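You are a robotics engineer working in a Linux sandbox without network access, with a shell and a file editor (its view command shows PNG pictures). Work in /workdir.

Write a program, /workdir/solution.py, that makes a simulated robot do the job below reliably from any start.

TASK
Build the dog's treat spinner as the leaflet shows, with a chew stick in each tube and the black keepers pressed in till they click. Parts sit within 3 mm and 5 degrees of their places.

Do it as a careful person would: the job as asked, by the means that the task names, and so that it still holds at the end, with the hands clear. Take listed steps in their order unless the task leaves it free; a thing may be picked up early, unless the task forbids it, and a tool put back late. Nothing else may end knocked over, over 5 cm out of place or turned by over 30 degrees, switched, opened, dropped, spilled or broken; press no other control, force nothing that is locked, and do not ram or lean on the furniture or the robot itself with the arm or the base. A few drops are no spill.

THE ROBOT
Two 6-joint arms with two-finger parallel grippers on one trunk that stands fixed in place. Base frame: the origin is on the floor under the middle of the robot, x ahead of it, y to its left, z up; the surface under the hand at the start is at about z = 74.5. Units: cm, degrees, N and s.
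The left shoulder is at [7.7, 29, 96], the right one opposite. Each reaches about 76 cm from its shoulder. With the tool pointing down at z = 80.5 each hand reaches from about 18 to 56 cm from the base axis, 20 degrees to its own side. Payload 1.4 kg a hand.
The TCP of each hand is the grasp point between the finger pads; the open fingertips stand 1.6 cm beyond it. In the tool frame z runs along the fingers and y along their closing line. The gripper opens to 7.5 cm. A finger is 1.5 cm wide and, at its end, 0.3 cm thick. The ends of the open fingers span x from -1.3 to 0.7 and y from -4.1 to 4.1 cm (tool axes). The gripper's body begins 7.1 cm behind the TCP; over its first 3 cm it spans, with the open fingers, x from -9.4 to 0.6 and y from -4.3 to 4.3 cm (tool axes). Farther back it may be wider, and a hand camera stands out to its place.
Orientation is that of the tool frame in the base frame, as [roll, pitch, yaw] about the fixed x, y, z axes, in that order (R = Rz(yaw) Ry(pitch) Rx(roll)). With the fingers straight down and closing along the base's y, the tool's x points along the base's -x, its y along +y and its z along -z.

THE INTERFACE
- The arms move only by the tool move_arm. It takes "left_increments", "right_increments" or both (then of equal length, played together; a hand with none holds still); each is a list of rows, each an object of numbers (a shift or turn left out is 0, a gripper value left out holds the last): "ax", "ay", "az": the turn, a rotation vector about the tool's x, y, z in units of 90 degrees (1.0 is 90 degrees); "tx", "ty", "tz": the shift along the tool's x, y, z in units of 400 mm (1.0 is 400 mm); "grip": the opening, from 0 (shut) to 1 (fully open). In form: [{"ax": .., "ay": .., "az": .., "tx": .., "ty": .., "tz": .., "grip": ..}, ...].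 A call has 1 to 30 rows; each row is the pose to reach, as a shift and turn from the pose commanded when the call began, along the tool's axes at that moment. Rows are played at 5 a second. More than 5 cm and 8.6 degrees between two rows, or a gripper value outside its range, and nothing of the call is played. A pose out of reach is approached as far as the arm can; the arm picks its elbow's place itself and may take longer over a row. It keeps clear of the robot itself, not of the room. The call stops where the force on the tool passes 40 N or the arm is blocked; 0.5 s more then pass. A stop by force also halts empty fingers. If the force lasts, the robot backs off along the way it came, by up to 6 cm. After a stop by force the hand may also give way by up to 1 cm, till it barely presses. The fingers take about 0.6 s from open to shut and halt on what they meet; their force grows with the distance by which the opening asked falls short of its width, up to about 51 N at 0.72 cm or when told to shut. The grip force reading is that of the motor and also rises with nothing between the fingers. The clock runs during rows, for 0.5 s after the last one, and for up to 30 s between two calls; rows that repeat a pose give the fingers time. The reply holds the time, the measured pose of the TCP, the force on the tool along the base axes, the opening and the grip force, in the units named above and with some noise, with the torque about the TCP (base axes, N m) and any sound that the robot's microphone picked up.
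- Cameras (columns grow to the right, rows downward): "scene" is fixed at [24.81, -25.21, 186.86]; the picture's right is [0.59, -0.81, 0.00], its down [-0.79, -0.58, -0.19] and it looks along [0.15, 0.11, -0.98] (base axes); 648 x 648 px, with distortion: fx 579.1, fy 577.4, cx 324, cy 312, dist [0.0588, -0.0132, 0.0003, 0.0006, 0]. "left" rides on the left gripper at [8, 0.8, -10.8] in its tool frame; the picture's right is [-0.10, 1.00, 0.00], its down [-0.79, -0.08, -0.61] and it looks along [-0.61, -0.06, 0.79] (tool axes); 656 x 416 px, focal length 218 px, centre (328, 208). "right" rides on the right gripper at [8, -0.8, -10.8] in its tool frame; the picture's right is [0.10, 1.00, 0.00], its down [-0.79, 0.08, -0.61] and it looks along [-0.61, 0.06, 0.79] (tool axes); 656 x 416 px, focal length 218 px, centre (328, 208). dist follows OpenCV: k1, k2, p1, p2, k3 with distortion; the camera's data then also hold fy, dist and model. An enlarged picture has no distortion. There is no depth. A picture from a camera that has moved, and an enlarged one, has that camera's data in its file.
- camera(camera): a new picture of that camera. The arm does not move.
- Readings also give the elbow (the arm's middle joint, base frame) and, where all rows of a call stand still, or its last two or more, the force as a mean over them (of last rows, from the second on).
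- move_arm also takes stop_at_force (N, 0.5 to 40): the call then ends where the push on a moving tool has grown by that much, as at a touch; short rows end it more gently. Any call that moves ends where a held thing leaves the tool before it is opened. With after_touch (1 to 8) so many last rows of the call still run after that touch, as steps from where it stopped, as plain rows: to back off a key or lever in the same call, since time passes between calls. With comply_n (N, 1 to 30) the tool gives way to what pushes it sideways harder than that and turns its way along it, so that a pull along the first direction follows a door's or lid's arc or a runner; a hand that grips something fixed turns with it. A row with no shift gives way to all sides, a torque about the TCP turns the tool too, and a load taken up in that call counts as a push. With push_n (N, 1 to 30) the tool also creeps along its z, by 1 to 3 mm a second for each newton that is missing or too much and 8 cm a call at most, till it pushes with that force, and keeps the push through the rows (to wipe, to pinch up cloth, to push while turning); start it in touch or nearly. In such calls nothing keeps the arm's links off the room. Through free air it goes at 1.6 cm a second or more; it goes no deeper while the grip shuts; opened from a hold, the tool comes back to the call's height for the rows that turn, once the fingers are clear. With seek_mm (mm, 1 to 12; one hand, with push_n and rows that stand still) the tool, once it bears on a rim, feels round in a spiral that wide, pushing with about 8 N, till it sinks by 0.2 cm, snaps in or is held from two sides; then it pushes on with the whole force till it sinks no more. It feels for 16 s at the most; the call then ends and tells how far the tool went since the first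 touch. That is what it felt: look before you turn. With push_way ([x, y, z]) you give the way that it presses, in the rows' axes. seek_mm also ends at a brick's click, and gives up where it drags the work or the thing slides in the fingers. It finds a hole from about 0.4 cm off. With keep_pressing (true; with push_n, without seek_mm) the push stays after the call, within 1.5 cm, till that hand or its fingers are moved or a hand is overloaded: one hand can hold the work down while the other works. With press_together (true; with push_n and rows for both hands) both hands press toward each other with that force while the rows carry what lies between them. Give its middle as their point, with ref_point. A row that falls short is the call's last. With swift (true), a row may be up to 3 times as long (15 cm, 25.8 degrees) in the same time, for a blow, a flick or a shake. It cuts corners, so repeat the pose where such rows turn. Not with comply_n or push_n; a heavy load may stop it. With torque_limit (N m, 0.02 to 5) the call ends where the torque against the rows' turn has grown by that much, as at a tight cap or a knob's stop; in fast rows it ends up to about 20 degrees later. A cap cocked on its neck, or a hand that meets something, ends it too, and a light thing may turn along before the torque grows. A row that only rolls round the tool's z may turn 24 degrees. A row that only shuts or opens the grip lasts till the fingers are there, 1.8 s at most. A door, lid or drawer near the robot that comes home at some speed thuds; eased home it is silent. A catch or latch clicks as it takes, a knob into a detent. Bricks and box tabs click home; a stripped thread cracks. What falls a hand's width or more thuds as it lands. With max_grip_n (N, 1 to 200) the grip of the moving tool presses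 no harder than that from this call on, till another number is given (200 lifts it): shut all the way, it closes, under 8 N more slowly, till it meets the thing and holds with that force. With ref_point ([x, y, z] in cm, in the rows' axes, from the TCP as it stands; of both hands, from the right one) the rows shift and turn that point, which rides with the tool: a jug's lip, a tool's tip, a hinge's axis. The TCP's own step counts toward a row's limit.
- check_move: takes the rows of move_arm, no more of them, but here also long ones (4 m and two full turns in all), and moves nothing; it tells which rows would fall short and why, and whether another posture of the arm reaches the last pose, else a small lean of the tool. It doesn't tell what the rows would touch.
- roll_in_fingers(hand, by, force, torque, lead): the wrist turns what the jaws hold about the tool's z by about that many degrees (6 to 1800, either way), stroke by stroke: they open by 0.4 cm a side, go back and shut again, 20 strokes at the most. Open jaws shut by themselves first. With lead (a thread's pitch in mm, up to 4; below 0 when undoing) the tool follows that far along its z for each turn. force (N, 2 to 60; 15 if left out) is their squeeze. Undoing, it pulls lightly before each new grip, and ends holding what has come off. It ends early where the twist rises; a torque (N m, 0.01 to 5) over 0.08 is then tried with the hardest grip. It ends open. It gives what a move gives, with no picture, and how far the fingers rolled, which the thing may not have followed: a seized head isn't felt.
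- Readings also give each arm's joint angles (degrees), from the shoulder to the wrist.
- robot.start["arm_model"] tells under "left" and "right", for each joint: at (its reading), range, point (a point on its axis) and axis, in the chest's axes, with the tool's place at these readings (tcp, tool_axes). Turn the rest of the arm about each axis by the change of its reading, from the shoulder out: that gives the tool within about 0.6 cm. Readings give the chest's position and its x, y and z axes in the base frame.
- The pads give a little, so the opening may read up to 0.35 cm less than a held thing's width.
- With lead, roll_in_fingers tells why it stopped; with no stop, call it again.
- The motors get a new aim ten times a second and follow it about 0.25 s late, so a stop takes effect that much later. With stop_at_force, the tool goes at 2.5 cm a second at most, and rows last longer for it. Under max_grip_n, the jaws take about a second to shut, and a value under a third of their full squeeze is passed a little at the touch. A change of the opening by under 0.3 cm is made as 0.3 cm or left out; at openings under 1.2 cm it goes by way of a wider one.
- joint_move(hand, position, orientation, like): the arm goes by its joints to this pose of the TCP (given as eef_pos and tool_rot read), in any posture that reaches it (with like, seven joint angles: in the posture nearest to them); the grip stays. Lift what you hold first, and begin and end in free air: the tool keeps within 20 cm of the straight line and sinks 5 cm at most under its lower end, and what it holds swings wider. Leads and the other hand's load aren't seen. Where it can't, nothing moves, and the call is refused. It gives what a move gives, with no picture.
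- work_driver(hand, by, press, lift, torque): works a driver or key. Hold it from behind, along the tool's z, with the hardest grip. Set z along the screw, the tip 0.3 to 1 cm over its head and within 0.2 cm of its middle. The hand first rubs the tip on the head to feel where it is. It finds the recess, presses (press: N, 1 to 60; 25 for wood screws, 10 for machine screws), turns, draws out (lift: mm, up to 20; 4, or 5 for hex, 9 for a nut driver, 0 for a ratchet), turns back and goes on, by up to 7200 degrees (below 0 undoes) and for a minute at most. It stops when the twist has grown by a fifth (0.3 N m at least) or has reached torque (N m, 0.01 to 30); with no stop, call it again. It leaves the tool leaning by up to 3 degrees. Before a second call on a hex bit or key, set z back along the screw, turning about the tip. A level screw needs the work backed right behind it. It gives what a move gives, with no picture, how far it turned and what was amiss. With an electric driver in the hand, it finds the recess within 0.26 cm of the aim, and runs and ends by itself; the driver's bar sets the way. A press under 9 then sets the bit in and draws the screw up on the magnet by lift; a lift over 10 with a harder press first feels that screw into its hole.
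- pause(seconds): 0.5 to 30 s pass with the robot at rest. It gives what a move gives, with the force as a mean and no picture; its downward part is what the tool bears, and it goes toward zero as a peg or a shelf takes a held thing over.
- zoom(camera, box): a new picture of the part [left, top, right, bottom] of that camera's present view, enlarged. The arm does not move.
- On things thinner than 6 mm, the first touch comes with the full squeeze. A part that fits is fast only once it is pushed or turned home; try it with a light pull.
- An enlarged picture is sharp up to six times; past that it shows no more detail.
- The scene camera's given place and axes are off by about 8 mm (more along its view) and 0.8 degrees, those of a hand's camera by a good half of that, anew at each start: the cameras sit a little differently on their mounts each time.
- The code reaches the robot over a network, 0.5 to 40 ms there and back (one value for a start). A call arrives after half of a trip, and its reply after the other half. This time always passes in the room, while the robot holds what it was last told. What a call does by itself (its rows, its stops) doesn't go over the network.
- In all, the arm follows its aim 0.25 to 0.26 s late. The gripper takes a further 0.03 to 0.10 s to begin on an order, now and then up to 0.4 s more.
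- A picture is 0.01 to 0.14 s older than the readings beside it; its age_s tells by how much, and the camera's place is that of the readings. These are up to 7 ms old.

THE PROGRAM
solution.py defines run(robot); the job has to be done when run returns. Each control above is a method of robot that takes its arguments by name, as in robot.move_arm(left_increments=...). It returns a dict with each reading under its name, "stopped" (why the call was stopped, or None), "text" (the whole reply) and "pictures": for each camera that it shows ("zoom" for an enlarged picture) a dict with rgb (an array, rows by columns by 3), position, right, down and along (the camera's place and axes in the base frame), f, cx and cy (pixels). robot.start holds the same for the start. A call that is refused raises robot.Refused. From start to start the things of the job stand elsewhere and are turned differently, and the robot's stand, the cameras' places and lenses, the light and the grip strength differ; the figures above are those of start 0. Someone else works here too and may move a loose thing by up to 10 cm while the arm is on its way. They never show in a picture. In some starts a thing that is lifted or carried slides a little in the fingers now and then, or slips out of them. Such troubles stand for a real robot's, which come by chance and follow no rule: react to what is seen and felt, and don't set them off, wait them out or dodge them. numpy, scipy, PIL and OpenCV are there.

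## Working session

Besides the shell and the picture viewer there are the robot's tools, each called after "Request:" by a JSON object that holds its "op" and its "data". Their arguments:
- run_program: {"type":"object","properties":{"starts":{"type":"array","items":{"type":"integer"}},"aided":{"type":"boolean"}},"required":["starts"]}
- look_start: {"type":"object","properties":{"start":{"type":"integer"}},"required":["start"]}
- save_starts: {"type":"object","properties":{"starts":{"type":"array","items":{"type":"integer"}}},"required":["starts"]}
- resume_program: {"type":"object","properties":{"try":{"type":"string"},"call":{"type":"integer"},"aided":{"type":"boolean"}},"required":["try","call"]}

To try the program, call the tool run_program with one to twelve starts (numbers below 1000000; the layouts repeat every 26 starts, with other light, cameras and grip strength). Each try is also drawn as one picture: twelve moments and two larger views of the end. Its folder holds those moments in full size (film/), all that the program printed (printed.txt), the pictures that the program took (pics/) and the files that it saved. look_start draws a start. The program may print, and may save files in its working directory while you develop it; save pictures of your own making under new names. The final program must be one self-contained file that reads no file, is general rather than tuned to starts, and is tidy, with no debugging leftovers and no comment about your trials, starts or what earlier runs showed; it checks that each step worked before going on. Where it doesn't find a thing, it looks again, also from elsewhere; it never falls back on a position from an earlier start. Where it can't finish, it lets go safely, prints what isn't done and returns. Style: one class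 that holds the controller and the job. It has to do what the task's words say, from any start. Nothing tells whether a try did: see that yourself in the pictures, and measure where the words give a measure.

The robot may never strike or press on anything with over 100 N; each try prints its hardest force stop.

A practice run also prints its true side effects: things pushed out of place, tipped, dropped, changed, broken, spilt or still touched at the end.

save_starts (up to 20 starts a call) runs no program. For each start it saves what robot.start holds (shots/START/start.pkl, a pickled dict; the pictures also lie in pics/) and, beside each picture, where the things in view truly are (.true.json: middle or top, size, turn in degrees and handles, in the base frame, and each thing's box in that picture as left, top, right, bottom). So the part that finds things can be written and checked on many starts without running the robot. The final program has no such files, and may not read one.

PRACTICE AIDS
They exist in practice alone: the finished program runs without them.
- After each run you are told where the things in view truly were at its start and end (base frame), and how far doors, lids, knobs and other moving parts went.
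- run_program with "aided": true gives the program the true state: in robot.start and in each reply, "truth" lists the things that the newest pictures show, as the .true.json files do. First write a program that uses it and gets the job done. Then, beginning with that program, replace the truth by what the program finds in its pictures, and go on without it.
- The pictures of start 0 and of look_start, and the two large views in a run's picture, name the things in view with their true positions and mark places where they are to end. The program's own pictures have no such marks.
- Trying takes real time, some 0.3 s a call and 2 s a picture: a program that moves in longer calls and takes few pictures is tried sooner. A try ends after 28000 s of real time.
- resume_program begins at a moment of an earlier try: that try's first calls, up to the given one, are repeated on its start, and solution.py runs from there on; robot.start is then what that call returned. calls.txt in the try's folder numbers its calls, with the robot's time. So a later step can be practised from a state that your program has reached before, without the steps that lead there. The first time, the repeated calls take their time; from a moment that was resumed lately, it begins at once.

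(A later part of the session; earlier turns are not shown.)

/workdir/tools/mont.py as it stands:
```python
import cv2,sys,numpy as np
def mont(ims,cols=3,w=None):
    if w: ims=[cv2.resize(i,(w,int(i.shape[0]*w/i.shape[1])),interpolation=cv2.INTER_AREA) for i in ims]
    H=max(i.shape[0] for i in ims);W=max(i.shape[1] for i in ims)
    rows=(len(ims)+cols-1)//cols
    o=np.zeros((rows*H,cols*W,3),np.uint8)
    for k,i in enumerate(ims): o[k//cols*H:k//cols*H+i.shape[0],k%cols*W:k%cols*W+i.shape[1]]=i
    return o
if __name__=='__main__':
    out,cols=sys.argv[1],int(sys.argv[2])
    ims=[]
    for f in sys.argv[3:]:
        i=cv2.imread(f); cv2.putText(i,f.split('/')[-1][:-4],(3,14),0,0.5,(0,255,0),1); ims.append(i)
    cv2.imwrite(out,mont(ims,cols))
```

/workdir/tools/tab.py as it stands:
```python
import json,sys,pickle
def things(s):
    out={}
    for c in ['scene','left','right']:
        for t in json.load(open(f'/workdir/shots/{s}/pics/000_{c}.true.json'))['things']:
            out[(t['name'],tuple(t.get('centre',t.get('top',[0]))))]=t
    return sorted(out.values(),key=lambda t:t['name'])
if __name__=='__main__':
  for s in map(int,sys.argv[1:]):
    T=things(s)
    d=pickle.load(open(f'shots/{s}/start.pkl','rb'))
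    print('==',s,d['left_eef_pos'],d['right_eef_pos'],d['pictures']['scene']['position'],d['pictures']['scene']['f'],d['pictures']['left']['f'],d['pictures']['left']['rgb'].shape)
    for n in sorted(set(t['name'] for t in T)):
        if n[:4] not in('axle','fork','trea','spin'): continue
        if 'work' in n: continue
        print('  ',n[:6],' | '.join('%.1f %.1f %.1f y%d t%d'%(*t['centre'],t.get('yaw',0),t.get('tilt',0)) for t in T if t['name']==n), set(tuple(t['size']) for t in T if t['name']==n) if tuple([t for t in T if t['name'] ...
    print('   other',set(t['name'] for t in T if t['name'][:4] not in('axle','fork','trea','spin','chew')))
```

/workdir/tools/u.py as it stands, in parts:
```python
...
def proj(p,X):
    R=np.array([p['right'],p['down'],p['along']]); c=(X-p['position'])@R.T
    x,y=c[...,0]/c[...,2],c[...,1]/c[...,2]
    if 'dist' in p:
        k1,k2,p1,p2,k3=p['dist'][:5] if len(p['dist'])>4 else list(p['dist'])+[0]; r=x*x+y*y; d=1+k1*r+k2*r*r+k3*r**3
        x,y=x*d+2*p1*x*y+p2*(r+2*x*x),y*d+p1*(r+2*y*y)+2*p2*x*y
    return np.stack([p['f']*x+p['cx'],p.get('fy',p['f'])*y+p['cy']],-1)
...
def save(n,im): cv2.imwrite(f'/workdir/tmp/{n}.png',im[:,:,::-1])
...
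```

View /workdir/tmp/a.png

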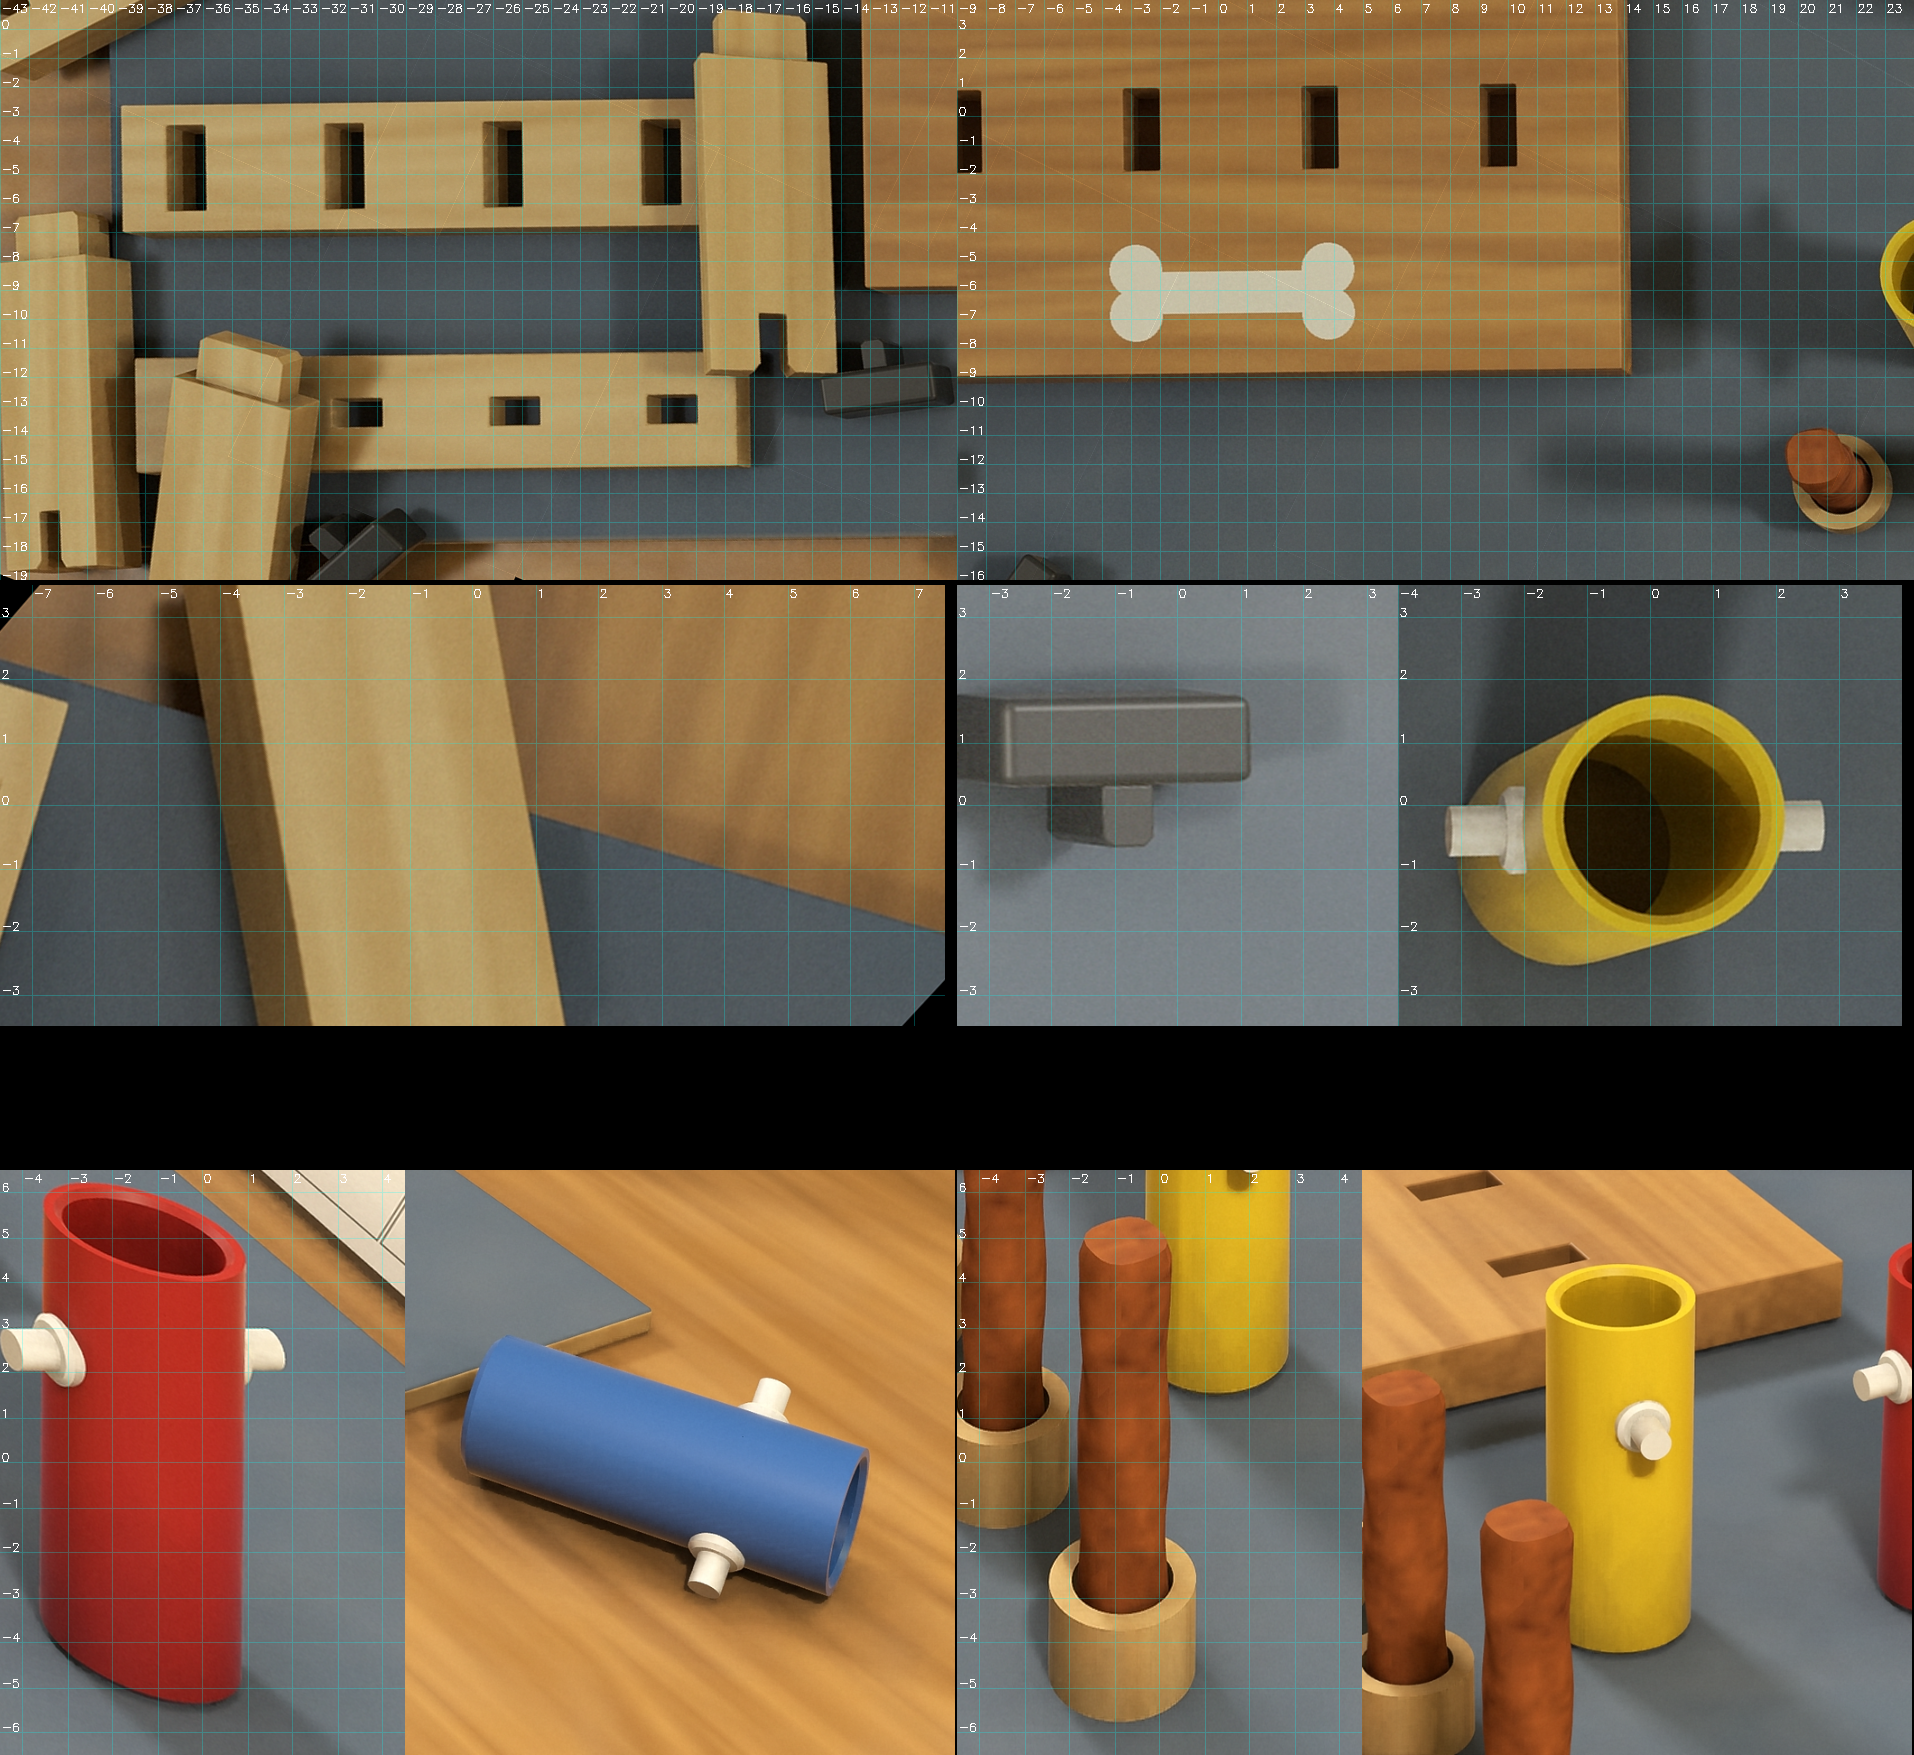

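```bash
cd /workdir; cat > src/10_geom.py <<'E'
"""Builds the dog's treat spinner: posts, tubes, keepers and chew sticks, in the leaflet's order.

Things are found and followed by fitting edge models to the camera pictures. Each hand camera is
located against the work board, which shows where the soft arm truly is. A planner chooses grasps
and regrasps that are in reach and clear, and each step is checked by eye before the next begins.
Lengths are in cm and angles in radians; poses are 4 x 4 matrices in the base frame.
"""
import itertools
from types import SimpleNamespace as Record

import cv2
import numpy as np
from scipy.spatial import ConvexHull, cKDTree
from scipy.spatial.transform import Rotation

DEG = np.pi / 180
X, Y, Z = np.eye(3)


# ---------------------------------------------------------------- poses

def rot(axis, angle):
    """Rotation matrices about a coordinate axis (0, 1 or 2)."""
    angle = np.asarray(angle, float)
    i, j = (axis + 1) % 3, (axis + 2) % 3
    R = np.zeros(angle.shape + (3, 3))
    R[..., axis, axis] = 1
    R[..., i, i] = R[..., j, j] = np.cos(angle)
    R[..., j, i] = np.sin(angle)
    R[..., i, j] = -np.sin(angle)
    return R


def pose(R, p=(0, 0, 0)):
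    T = np.zeros(np.broadcast_shapes(np.shape(R)[:-2], np.shape(p)[:-1]) + (4, 4))
    T[..., :3, :3], T[..., :3, 3], T[..., 3, 3] = R, p, 1
    return T


def shift(p):
    return pose(np.eye(3), p)


def inverse(T):
    R = np.swapaxes(T[..., :3, :3], -1, -2)
    return pose(R, -(R @ T[..., :3, 3:])[..., 0])


def apply(T, points):
    """Points (n x 3) carried by one pose or by a stack of poses."""
    return np.asarray(points) @ np.swapaxes(T[..., :3, :3], -1, -2) + T[..., None, :3, 3]


def twist(v, pivot):
    """The motion that turns by the rotation vector v[3:] about pivot and shifts by v[:3]."""
    R = Rotation.from_rotvec(v[..., 3:]).as_matrix()
    return pose(R, pivot - R @ pivot + v[..., :3])


def difference(A, B):
    """Shift and rotation vector, along the base axes, that take pose B to pose A."""
    turn = Rotation.from_matrix(A[:3, :3] @ B[:3, :3].T).as_rotvec()
    return np.r_[A[:3, 3] - B[:3, 3], turn]


def apart(A, B):
    """Distance and angle between two poses."""
    v = difference(A, B)
    return np.linalg.norm(v[:3]), np.linalg.norm(v[3:])


def spread(shifts, turns, R=np.eye(3)):
    """Covariance of a pose, from its deviations (cm, degrees) along and about the axes of R."""
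    root = np.kron(np.eye(2), R) * np.r_[np.ones(3) * shifts, np.ones(3) * turns * DEG]
    return root @ root.T


def unit(v):
    return v / np.maximum(np.linalg.norm(v, axis=-1, keepdims=True), 1e-9)


E
cat > src/20_shapes.py <<'E'
# ---------------------------------------------------------------- shapes

def box(x, y, z):
    """Corners of a box; each extent is a (low, high) pair or a half width."""
    return np.array(list(itertools.product(*[e if np.ndim(e) else (-e, e) for e in (x, y, z)])), float)


def drum(radius, low, high, sides=32):
    a = np.arange(sides) * 2 * np.pi / sides
    return np.vstack([np.c_[radius * np.cos(a), radius * np.sin(a), np.full(sides, z)] for z in (low, high)])


def convex(points):
    hull = ConvexHull(points)
    corners = hull.points[hull.vertices]
    centre = (corners.min(0) + corners.max(0)) / 2
    return Record(hull=hull, planes=np.unique(hull.equations.round(6) + 0.0, axis=0), corners=corners,
                  centre=centre, radius=np.linalg.norm(corners - centre, axis=1).max())


def outside(solid, points):
    """How far points lie outside the farthest face of a convex solid."""
    return (points @ solid.planes[:, :3].T + solid.planes[:, 3]).max(-1)


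def sample_edges(edges, step):
    """Evenly spaced rows of (point, direction, two face normals) on edges given as (from, to, normals)."""
    edges = np.array(edges, float)
    length = np.linalg.norm(edges[:, 1] - edges[:, 0], axis=1)
    ends = np.cumsum(length)
    at = np.arange(step / 2, ends[-1], step)
    k = np.searchsorted(ends, at)
    rows = edges[k]
    way = unit(rows[:, 1] - rows[:, 0])
    rows[:, 0], rows[:, 1] = rows[:, 1] - way * (ends[k] - at)[:, None], way
    return rows


def make_shape(pieces, step, marks=(), blocks=None):
    """A shape of convex pieces, with outlines (marks) on level faces and boxes (blocks) to keep clear of."""
    solids, rows = [convex(p) for p in pieces], []
    for solid in solids:
        hull, edges = solid.hull, []
        for i, j in itertools.product(range(len(hull.simplices)), range(3)):
            a, b = hull.equations[[i, hull.neighbors[i, j]], :3]
            if i < hull.neighbors[i, j] and a @ b < 0.9999:
                edges.append([*hull.points[np.delete(hull.simplices[i], j)], a, b])
        own = sample_edges(edges, step)
        P, _, A, B = own.transpose(1, 0, 2)
        cos = (A * B).sum(1, keepdims=True)
        probes = np.array([P + 0.01 * A - 0.03 * unit(B - cos * A), P + 0.01 * B - 0.03 * unit(A - cos * B),
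                           P + 0.02 * (A + B)])
        covered = np.zeros(probes.shape[:2], bool)
        for other in solids:
            covered |= outside(other, probes) < 0
        rows.append(own[np.where(covered[0] == covered[1], ~covered[0], covered[2])])
    for line in marks:
        rows.append(sample_edges([[a, b, Z, Z] for a, b in zip(line, line[1:])], min(step, 0.35)))
    P, way, A, B = np.concatenate(rows).transpose(1, 0, 2)
    cos = (A * B).sum(1)
    corners = np.vstack([s.corners for s in solids])
    blocks = [corners] if blocks is None else blocks
    return Record(solids=solids, points=P, ways=way, faces=(A, B), corners=corners,
                  crease=(cos < 0.6) | (cos > 0.9999), blocks=[(b.min(0), b.max(0)) for b in blocks])


def oblong(x, y, z, half_x, half_y):
    return np.array([(x + i * half_x, y + j * half_y, z) for i, j in ((1, 1), (1, -1), (-1, -1), (-1, 1), (1, 1))])


def arc(radius, z, first=0, last=360):
    a = np.linspace(first, last, 33) * DEG
    return np.c_[radius * np.cos(a), radius * np.sin(a), np.full(33, z)]


def rounded(corners, radius):
    """A box with its edges rounded off."""
    centre = corners.mean(0)
    inner = corners - radius * np.sign(corners - centre)
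    dents = [np.roll([1, 0.41, 0.41], k) for k in range(3)]
    return np.vstack([inner + radius * d * np.sign(corners - centre) for d in dents])


# The board's frame lies in the middle of its top, x away from the robot. Each part's frame lies in
# its middle and is parallel to the board's once the part is built in.
BASE_TOP, TABLE_TOP = 2.2, -0.8
POST_Y = 6.16 * np.array([1.5, 0.5, -0.5, -1.5])
TUBE_Y = (POST_Y[1:] + POST_Y[:-1]) / 2
POST_RACK = [(-4.0, 21.0 + 5.5 * k, 1.6) for k in range(4)]
KEEPER_RACK = [(-12.5, 20.7 + 5.5 * k, 1.1) for k in range(4)]
CUPS = [(-12.5, -21.0 - 7.0 * k, 0.0) for k in range(3)]
PIN_Z = 2.25


def board_shape():
    pieces = [box(17, 41, (TABLE_TOP, 0)), box(8.5, 13.5, (0, BASE_TOP)),
              box((-6.2, -1.8), (18.8, 39.7), (0, 1.6)), box((-14.5, -10.5), (18.7, 39.2), (0, 1.1))]
    pieces += [drum(1.6, 0, 2.0) + cup for cup in CUPS]
    bone = np.vstack([arc(0.9, BASE_TOP, 148, -93) + (0.76, 3.3, 0), (0.72, 0, BASE_TOP)])
    marks = [oblong(0, y, BASE_TOP, 1.425, 0.625) for y in POST_Y]
    marks += [oblong(*hole, 1.5, 0.7) for hole in POST_RACK] + [oblong(*hole, 0.52, 0.88) for hole in KEEPER_RACK]
    marks += [bone * (i, j, 1) - 5.6 * X for i in (1, -1) for j in (1, -1)]
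    return make_shape(pieces, 0.7, marks, pieces)


def post_shape():
    prong = np.vstack([box((0.45, 2), 0.9, (4.1, 5.95)), box((0.7, 2), 0.9, (4.1, 6.2))])
    tenon = np.vstack([box(1.4, 0.6, (-5.9, -4.6)), box(1.1, 0.3, (-6.2, -4.6))])
    return make_shape([box(2, 0.9, (-4.6, 4.1)), prong, prong * (-1, 1, 1), tenon], 0.3,
                      blocks=[box(2, 0.9, (-4.6, 6.2)), tenon])


def keeper_shape():
    cap = rounded(box(2, 0.9, (-0.2, 1.2)), 0.15)
    tongue = np.vstack([box(0.42, 0.8, (-1.05, -0.2)), box(0.27, 0.8, (-1.2, -0.2))])
    shape = make_shape([cap, tongue], 0.15, blocks=[cap, tongue])
    shape.crease[:] = False
    return shape


def tube_shape():
    body, lay = drum(1.9, -4.75, 4.75, 48), rot(0, 90 * DEG)
    pins = [drum(r, s * a, s * b, 16) @ lay + PIN_Z * Z for s in (1, -1) for r, a, b in ((0.4, 2.1, 3.0), (0.7, 1.75, 2.1))]
    return make_shape([body] + pins, 0.2, [arc(1.55, 4.75)], [body, np.vstack(pins[::2])])


SHAPES = {"board": board_shape(), "post": post_shape(), "keeper": keeper_shape(), "tube": tube_shape(),
          "stick": make_shape([drum(0.95, -4.8, 4.8)], 0.3)}


# ---------------------------------------------------------------- arms

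SIDE = {"left": 1, "right": -1}
JOINT_LOW = np.array([-140, -88, -88, -178, -88, -118]) * DEG
JOINT_HIGH = np.array([140, 118, 85, -2, 88, 118]) * DEG
POINT_DOWN = np.diag([-1.0, 1, -1])
FULL_OPENING = 7.5


def arm_frames(hand, q):
    """Frames of the shoulder, elbow, forearm's end, wrist and tool at the joint angles q."""
    T, frames = pose(rot(2, q[..., 0]), (6, 30 * SIDE[hand], 96)), []
    for k, (axis, link) in enumerate([(1, (2, 0, 0)), (1, (0, 0, 26.4)), (1, (24.5, 0, 6)), (0, (0, 0, -7.4))]):
        T = T @ pose(rot(axis, q[..., k + 1]), link)
        frames.append(T)
    return frames + [T @ pose(rot(2, q[..., 5])) @ pose(POINT_DOWN, (-4.4, 0, -16.63))]


def solve_arm(hand, T):
    """Joint angles for tool poses, and how many degrees they keep from a joint's end or a stretched elbow."""
    R = T[..., :3, :3]
    wrist = T[..., :3, 3] - R @ (4.4, 0, 16.63) - (6, 30 * SIDE[hand], 96)
    swing = np.arctan2(wrist[..., 1], wrist[..., 0])
    M = rot(2, -swing) @ R @ POINT_DOWN
    pitch = np.arctan2(M[..., 0, 2], M[..., 2, 2])
    out = np.hypot(wrist[..., 0], wrist[..., 1]) - 2 + 7.4 * np.sin(pitch)
    up = wrist[..., 2] + 7.4 * np.cos(pitch)
    upper, fore = 26.4, np.hypot(24.5, 6)
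    bend = np.arccos(np.clip((out ** 2 + up ** 2 - upper ** 2 - fore ** 2) / (2 * upper * fore), -1, 1))
    lean = np.arctan2(out, up) - np.arctan2(fore * np.sin(bend), upper + fore * np.cos(bend))
    elbow = bend - np.arctan2(24.5, 6)
    q = np.stack([swing, lean, elbow, pitch - lean - elbow, -np.arcsin(np.clip(M[..., 1, 2], -1, 1)),
                  np.arctan2(M[..., 1, 0], M[..., 1, 1])], -1)
    return q, np.minimum(np.minimum(q - JOINT_LOW, JOINT_HIGH - q).min(-1), (bend - 15 * DEG) / 2) / DEG


def hand_pieces(opening):
    """Convex pieces of a hand in its tool frame: two for each finger, the slide and the motor."""
    pieces = []
    for side in (1, -1):
        levels = [box((back, 0.6), (side * opening / 2, side * (opening / 2 + thick)), (z, z))
                  for back, thick, z in ((-0.6, 0.2, 1.6), (-3.0, 0.75, -0.9), (-7.5, 2.7, -4.6), (-9.4, 2.7, -5.0),
                                         (-9.4, 2.7, -6.8))]
        pieces += [np.vstack(levels[:2]), np.vstack(levels[1:3]), np.vstack(levels[2:])]
    return pieces + [box((-9.4, 0.6), 4.6, (-8.8, -6.1)), drum(3.3, -20, -8.8, 8) - 4.4 * X]


E
cat > src/30_vision.py <<'E'
# ---------------------------------------------------------------- pictures

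EDGE_BINS = 12


def camera_pose(picture):
    R = Rotation.from_matrix(np.array([picture["right"], picture["down"], picture["along"]]).T)
    return pose(R.as_matrix(), picture["position"])


def make_tile(picture, view):
    """Edges of one enlarged picture: as a list to search, and as distance maps for each direction."""
    rgb = cv2.GaussianBlur(picture["rgb"].astype(np.float32), (0, 0), 0.9)
    tile = Record(view=view, f=picture["f"], centre=np.array([picture["cx"], picture["cy"]]) - 0.5, rgb=rgb,
                  free=np.ones(rgb.shape[:2], np.uint8), maps=None, colours={})
    for piece in view.blinds:
        piece = piece[piece[:, 2] > 1]
        if len(piece) > 2:
            outline = cv2.convexHull(np.int32(piece[:, :2] / piece[:, 2:] * tile.f + tile.centre))
            cv2.fillConvexPoly(tile.free, outline, 0)
            cv2.polylines(tile.free, [outline], True, 0, int(3 + tile.f * 0.02))
    tile.free[[0, 1, -2, -1]] = tile.free[:, [0, 1, -2, -1]] = 0
    tone = cv2.transform(np.sqrt(rgb + 4), np.float32([[0.33, 0.34, 0.33], [0.7, 0, -0.7], [-0.4, 0.8, -0.4]]))
    gx, gy = cv2.Scharr(tone, -1, 1, 0, scale=1 / 32), cv2.Scharr(tone, -1, 0, 1, scale=1 / 32)
    xx, yy, xy = (cv2.transform(g, np.ones((1, 3), np.float32)) for g in (gx * gx, gy * gy, gx * gy))
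    power, angle = cv2.cartToPolar(xx - yy, 2 * xy)
    power, angle = np.sqrt(power), angle / 2
    dx, dy = cv2.polarToCart(power * 1000, angle)
    floor = max(60, 2500 * np.median(power[::4, ::4]))
    v, u = np.nonzero(cv2.Canny(np.int16(dx), np.int16(dy), floor, 1.7 * floor, L2gradient=True) & tile.free)
    tile.pixels, tile.angles = np.c_[u, v], angle[v, u]
    step = np.c_[np.cos(tile.angles), np.sin(tile.angles)]
    step = np.rint(step / np.abs(step).max(1, keepdims=True, initial=1e-6)).astype(int)
    before, here, after = (power[v + k * step[:, 1], u + k * step[:, 0]] for k in (-1, 0, 1))
    peak = np.clip((after - before) / np.maximum(4 * here - 2 * (after + before), 1e-6), -0.5, 0.5)
    tile.edges = tile.pixels + peak[:, None] * step
    tile.tree = cKDTree(np.vstack([edge_keys(tile.edges, tile.angles), np.full(4, 1e5)]))
    return tile


def edge_keys(uv, angle):
    return np.c_[uv, 5 * np.cos(2 * angle), 5 * np.sin(2 * angle)]


def distance_maps(tile):
    """For each direction, the distance in pixels to the nearest edge that runs about that way."""
    if tile.maps is None:
        tile.maps = np.empty((EDGE_BINS,) + tile.free.shape, np.float32)
        for k in range(EDGE_BINS):
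            u, v = tile.pixels[np.cos(2 * (tile.angles - k * np.pi / EDGE_BINS)) > np.cos(32 * DEG)].T
            blank = np.ones(tile.free.shape, np.uint8)
            blank[v, u] = 0
            tile.maps[k] = cv2.distanceTransform(blank, cv2.DIST_L2, 3)
    return tile.maps


def project(tile, points, ways=None):
    """Pixels of points given in the camera's frame and, with ways, the angles of their edges' normals."""
    xy = points[..., :2] / np.maximum(points[..., 2:], 0.01)
    uv = xy * tile.f + tile.centre
    if ways is None:
        return uv
    along = ways[..., :2] - xy * ways[..., 2:]
    return uv, np.arctan2(along[..., 0], -along[..., 1])


def pixel_index(tile, uv):
    rows, columns = tile.free.shape
    return (np.clip(uv[..., 1] + 0.5, 0, rows - 1).astype(np.int32),
            np.clip(uv[..., 0] + 0.5, 0, columns - 1).astype(np.int32))


def hidden(points, eye, things):
    """Which points are out of the eye's sight behind any of the things."""
    blocked = np.zeros(len(points), bool)
    for thing in things:
        back = inverse(thing.T)
        local = apply(back, points)
        rays = apply(back, [eye]) - local
        reach = np.linalg.norm(rays, axis=1)
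        rays /= reach[:, None]
        for solid in thing.shape.solids:
            offset = solid.centre - local
            ahead = np.maximum((offset * rays).sum(1), 0)
            k = np.flatnonzero(~blocked & ((offset ** 2).sum(1) - ahead ** 2 < solid.radius ** 2))
            if len(k):
                slope = rays[k] @ solid.planes[:, :3].T + 1e-12
                cut = -(local[k] @ solid.planes[:, :3].T + solid.planes[:, 3] + 0.02) / slope
                enter = np.where(slope < 0, cut, 0).max(1).clip(0)
                blocked[k] = enter < np.minimum(np.where(slope > 0, cut, np.inf).min(1), reach[k])
    return blocked


def visible_edges(thing, eye):
    """Points and directions of a thing's creases and outline that face the eye."""
    shape = thing.shape
    sight = unit(apply(inverse(thing.T), [eye]) - shape.points)
    a, b = ((face * sight).sum(1) for face in shape.faces)
    keep = (a * b < 0) | (shape.crease & (np.minimum(a, b) > 0.1))
    return apply(thing.T, shape.points[keep]), shape.ways[keep] @ thing.T[:3, :3].T


def sightings(things, views, screens):
    """For each tile, the edge points of the things that it should show past the screening things."""
    found = []
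    for view in views:
        eye, back = view.T[:3, 3], inverse(view.T)
        points, ways = (np.vstack(v) for v in zip(*[visible_edges(thing, eye) for thing in things]))
        local = apply(back, points)
        shown = np.array([tile.free[pixel_index(tile, project(tile, local))] > 0 for tile in view.tiles])
        k = np.flatnonzero(shown.any(0))
        shown[:, k[hidden(points[k], eye, screens + view.screens)]] = False
        found += [Record(tile=tile, points=points[s], ways=ways[s]) for tile, s in zip(view.tiles, shown) if s.sum() > 5]
    return found


def edge_match(seen, motions, slack, most=60):
    """For each motion, how near the moved edge points come to edges; slack (cm) is what counts as near."""
    total, count = 0, 0
    for s in seen:
        stride = len(s.points) // most + 1
        M = (inverse(s.tile.view.T) @ motions).astype(np.float32)
        local = apply(M, np.float32(s.points[::stride]))
        uv, angle = project(s.tile, local, np.float32(s.ways[::stride]) @ np.swapaxes(M[:, :3, :3], 1, 2))
        index = pixel_index(s.tile, uv)
        away = distance_maps(s.tile)[(np.rint(angle * (EDGE_BINS / np.pi)).astype(int) % EDGE_BINS,) + index]
        near = np.maximum(1 - away / (2 + slack * s.tile.f / np.maximum(local[..., 2], 1)), 0)
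        total = total + np.where(s.tile.free[index], near, 0.3).mean(1) * len(s.points)
        count += len(s.points)
    return total / max(count, 1)


def search_motion(seen, pivot, cov, slack, rng, tries=400, rounds=6, most=60):
    """The motion within cov that best lays the points on edges, by a narrowing random search."""
    mean, scatter, stiffness = np.zeros(6), cov, np.linalg.inv(cov)
    for width in np.geomspace(slack, slack / 4, rounds):
        v = np.vstack([mean, rng.multivariate_normal(mean, scatter, tries, method="cholesky")])
        merit = edge_match(seen, twist(v, pivot), width, most) - 0.003 * ((v @ stiffness) * v).sum(1)
        best = v[np.argsort(-merit)[:tries // 16]]
        mean = best[0]
        scatter = 0.5 * (best - mean).T @ (best - mean) / len(best) + 0.08 * scatter
    return mean


def refine_motion(seen, pivot, cov, v, slack):
    """Least-squares fit of the motion v. Returns it, its covariance and the share of points on edges."""
    stiffness = np.linalg.inv(cov)
    for width in (slack, slack, slack / 2, slack / 2, slack / 4, slack / 8, 0, 0, 0):
        normal, pull, hits = stiffness.copy(), -stiffness @ v, []
        motion = twist(v, pivot)
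        for s in seen:
            tile, R = s.tile, s.tile.view.T[:3, :3]
            points = apply(motion, s.points)
            local = (points - tile.view.T[:3, 3]) @ R
            uv, angle = project(tile, local, s.ways @ motion[:3, :3].T @ R)
            away, k = tile.tree.query(edge_keys(uv, angle))
            across = np.c_[np.cos(angle), np.sin(angle)]
            miss = ((tile.tree.data[k, :2] - uv) * across).sum(1)
            scale = tile.f / np.maximum(local[:, 2], 1)
            slope = np.c_[across, -(across * (uv - tile.centre)).sum(1) / tile.f] @ R.T * scale[:, None]
            J = np.c_[slope, np.cross(points - pivot - v[:3], slope)]
            limit = 1.5 + (width + tile.view.blur) * scale
            close = away < limit + 2
            weight = close * np.maximum(1 - (miss / limit) ** 2, 0) ** 2 / (1.2 ** 2 + (3 * tile.view.blur * scale) ** 2)
            normal += (J.T * weight) @ J
            pull += J.T @ (weight * miss)
            hits.append(close & (np.abs(miss) < 0.7 * limit))
        v = v + np.linalg.solve(normal, pull)
    return v, np.linalg.inv(normal), np.concatenate(hits).mean() if hits else 0.0


E
cat > tools/core.py <<'E'
import glob,sys
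sys.path.insert(0,'/workdir/tools')
from u import *
for f in ['10_geom','20_shapes','30_vision']: exec(open(f'/workdir/src/{f}.py').read())
def draw(tile,seen,motion=np.eye(4),edges=True,col=(255,0,255),im=None):
    if im is None:
        im=(255*(tile.rgb/255).clip(0,1)**0.75).astype(np.uint8).copy(); im[tile.free==0]//=2
        if edges: im[tile.pixels[:,1],tile.pixels[:,0]]=(0,255,255)
    for s in seen:
        if s.tile is tile:
            for q in project(tile,apply(inverse(tile.view.T)@motion,s.points)): cv2.circle(im,tuple(int(v*16) for v in q.clip(-999,9999)),20,col,-1,cv2.LINE_AA,4)
    return im
def tool(h,r): return pose(Rotation.from_euler('xyz',r[h+'_tool_rot'],degrees=True).as_matrix(),r[h+'_eef_pos'])
E
cat > tmp/cal1.py <<'E'
import sys,time; sys.path.insert(0,'tools')
from core import *
rng=np.random.default_rng(0)
out={}
for run in ['006_start18','006_start6']:
    B,st,log=pickle.load(open(f'runs/{run}/log.pkl','rb'))
    board=Record(T=shift(B),shape=SHAPES['board']); ims=[];res=[]
    for k in range(9,len(log),2):
        h,r,p=log[k]; t0=time.time()
        C=camera_pose(p); T=tool(h,r)
        view=Record(T=C,blinds=[apply(inverse(C)@T,q) for q in hand_pieces(7.5)],screens=[],blur=0.02)
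        view.tiles=[make_tile(log[k+j][2],view) for j in(0,1)]; t1=time.time()
        piv=(T@[-4,0,-8,1])[:3]; cov=spread(0.8,2.5)
        seen=sightings([board],[view],[board]); t2=time.time()
        v=search_motion(seen,piv,cov,0.8,rng,most=100); t3=time.time()
        v,c,sc=refine_motion(seen,piv,cov,v,0.25); t4=time.time()
        view.T=inverse(twist(v,piv))@C
        seen=sightings([board],[view],[board]); v,c,sc=refine_motion(seen,piv,cov,np.zeros(6),0.2); view.T=inverse(twist(v,piv))@view.T
        d=difference(view.T@inverse(C)@T,T)
        if k%8==1: print(k,h,'%.2f'%sc,d[:3]@T[:3,:3],d[3:]@T[:3,:3]/DEG,np.diff([t0,t1,t2,t3,t4]))
        ims.append(draw(view.tiles[1],seen)); res.append((k,h,T,C,view.T,sc,c,piv))
    out[run]=res; print(np.array([r[5] for r in res]))
    if run.endswith('18'): save('a',mont(ims[:5]+ims[22:26],3))
pickle.dump(out,open('tmp/cal1.pkl','wb'))
E
python3 tmp/cal1.py
```

```text
9 left 0.81 [-0.41 -0.27  0.  ] [-0.9   1.17  3.32] [0.09 0.   0.12 0.02]
17 left 0.78 [-0.65 -0.36  0.15] [-1.59 -0.1   3.21] [0.03 0.   0.07 0.01]
25 left 0.82 [-0.95 -0.55 -0.16] [-1.66 -0.86  2.39] [0.05 0.   0.08 0.01]
33 left 0.74 [-0.54 -0.15  0.08] [ 0.94 -0.74  2.92] [0.05 0.   0.08 0.01]
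41 left 0.81 [-0.41 -0.32  0.18] [-1.42 -0.46  3.09] [0.05 0.   0.11 0.02]
49 left 0.82 [-0.31 -0.33  0.41] [-0.85 -1.27  3.17] [0.05 0.   0.09 0.01]
57 right 0.64 [ 0.09 -0.33 -0.61] [-0.07 -1.15 -0.58] [0.05 0.   0.08 0.02]
65 right 0.74 [ 0.21 -0.25 -0.58] [-0.25 -0.82 -0.64] [0.05 0.   0.08 0.01]
73 right 0.82 [ 0.26 -0.51 -0.44] [ 0.56 -0.42 -1.19] [0.05 0.   0.08 0.01]
81 right 0.85 [ 0.2  -0.31 -0.69] [ 0.34 -0.26 -0.99] [0.04 0.   0.08 0.01]
89 right 0.96 [ 0.01 -0.15 -0.49] [-0.36 -1.14 -1.  ] [0.05 0.   0.08 0.01]
[0.81 0.81 0.77 0.81 0.78 0.76 0.71 0.76 0.82 0.71 0.78 0.83 0.74 0.83 0.71 0.81 0.81 0.79 0.74 0.72 0.82 0.8  0.83 0.84 0.64 0.8  0.78 0.72 0.74 0.81 0.82 0.81 0.82
 0.8  0.85 0.85 0.85 0.78 0.84 0.81 0.96 0.75 0.78 0.85]
9 left 0.81 [ 0.26 -0.42 -0.84] [ 0.08  0.51 -2.25] [0.04 0.   0.1  0.02]
17 left 0.79 [ 0.13 -0.02 -0.64] [-1.19  0.23 -2.  ] [0.03 0.   0.07 0.01]
25 left 0.86 [-0.21 -0.23 -0.58] [-1.38 -0.55 -2.14] [0.03 0.   0.07 0.01]
33 left 0.81 [-0.55 -0.2  -0.61] [ 0.2  -1.07 -2.01] [0.03 0.   0.07 0.01]
41 left 0.81 [-0.11  0.02 -0.73] [-0.98  0.03 -2.33] [0.03 0.   0.07 0.01]
49 left 0.85 [-0.23 -0.05 -0.55] [-1.16 -1.07 -2.32] [0.03 0.   0.07 0.01]
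57 right 0.67 [0.38 0.18 0.34] [-0.31  1.6  -0.02] [0.03 0.   0.07 0.02]
65 right 0.84 [0.37 0.14 0.26] [ 0.05  2.41 -0.52] [0.03 0.   0.07 0.01]
73 right 0.83 [ 0.11 -0.32  0.5 ] [ 1.41 -1.17 -1.99] [0.03 0.   0.07 0.01]
81 right 0.84 [0.2  0.06 0.1 ] [-0.22  2.12 -0.63] [0.03 0.   0.07 0.01]
89 right 0.85 [0.67 0.16 0.18] [-0.68  2.39 -0.95] [0.02 0.   0.07 0.01]
[0.81 0.83 0.78 0.84 0.79 0.8  0.76 0.8  0.86 0.78 0.8  0.87 0.81 0.83 0.78 0.84 0.81 0.81 0.79 0.77 0.85 0.78 0.81 0.85 0.67 0.83 0.75 0.75 0.84 0.84 0.8  0.88 0.83
 0.84 0.86 0.85 0.84 0.88 0.82 0.83 0.85 0.96 0.8  0.79]
```

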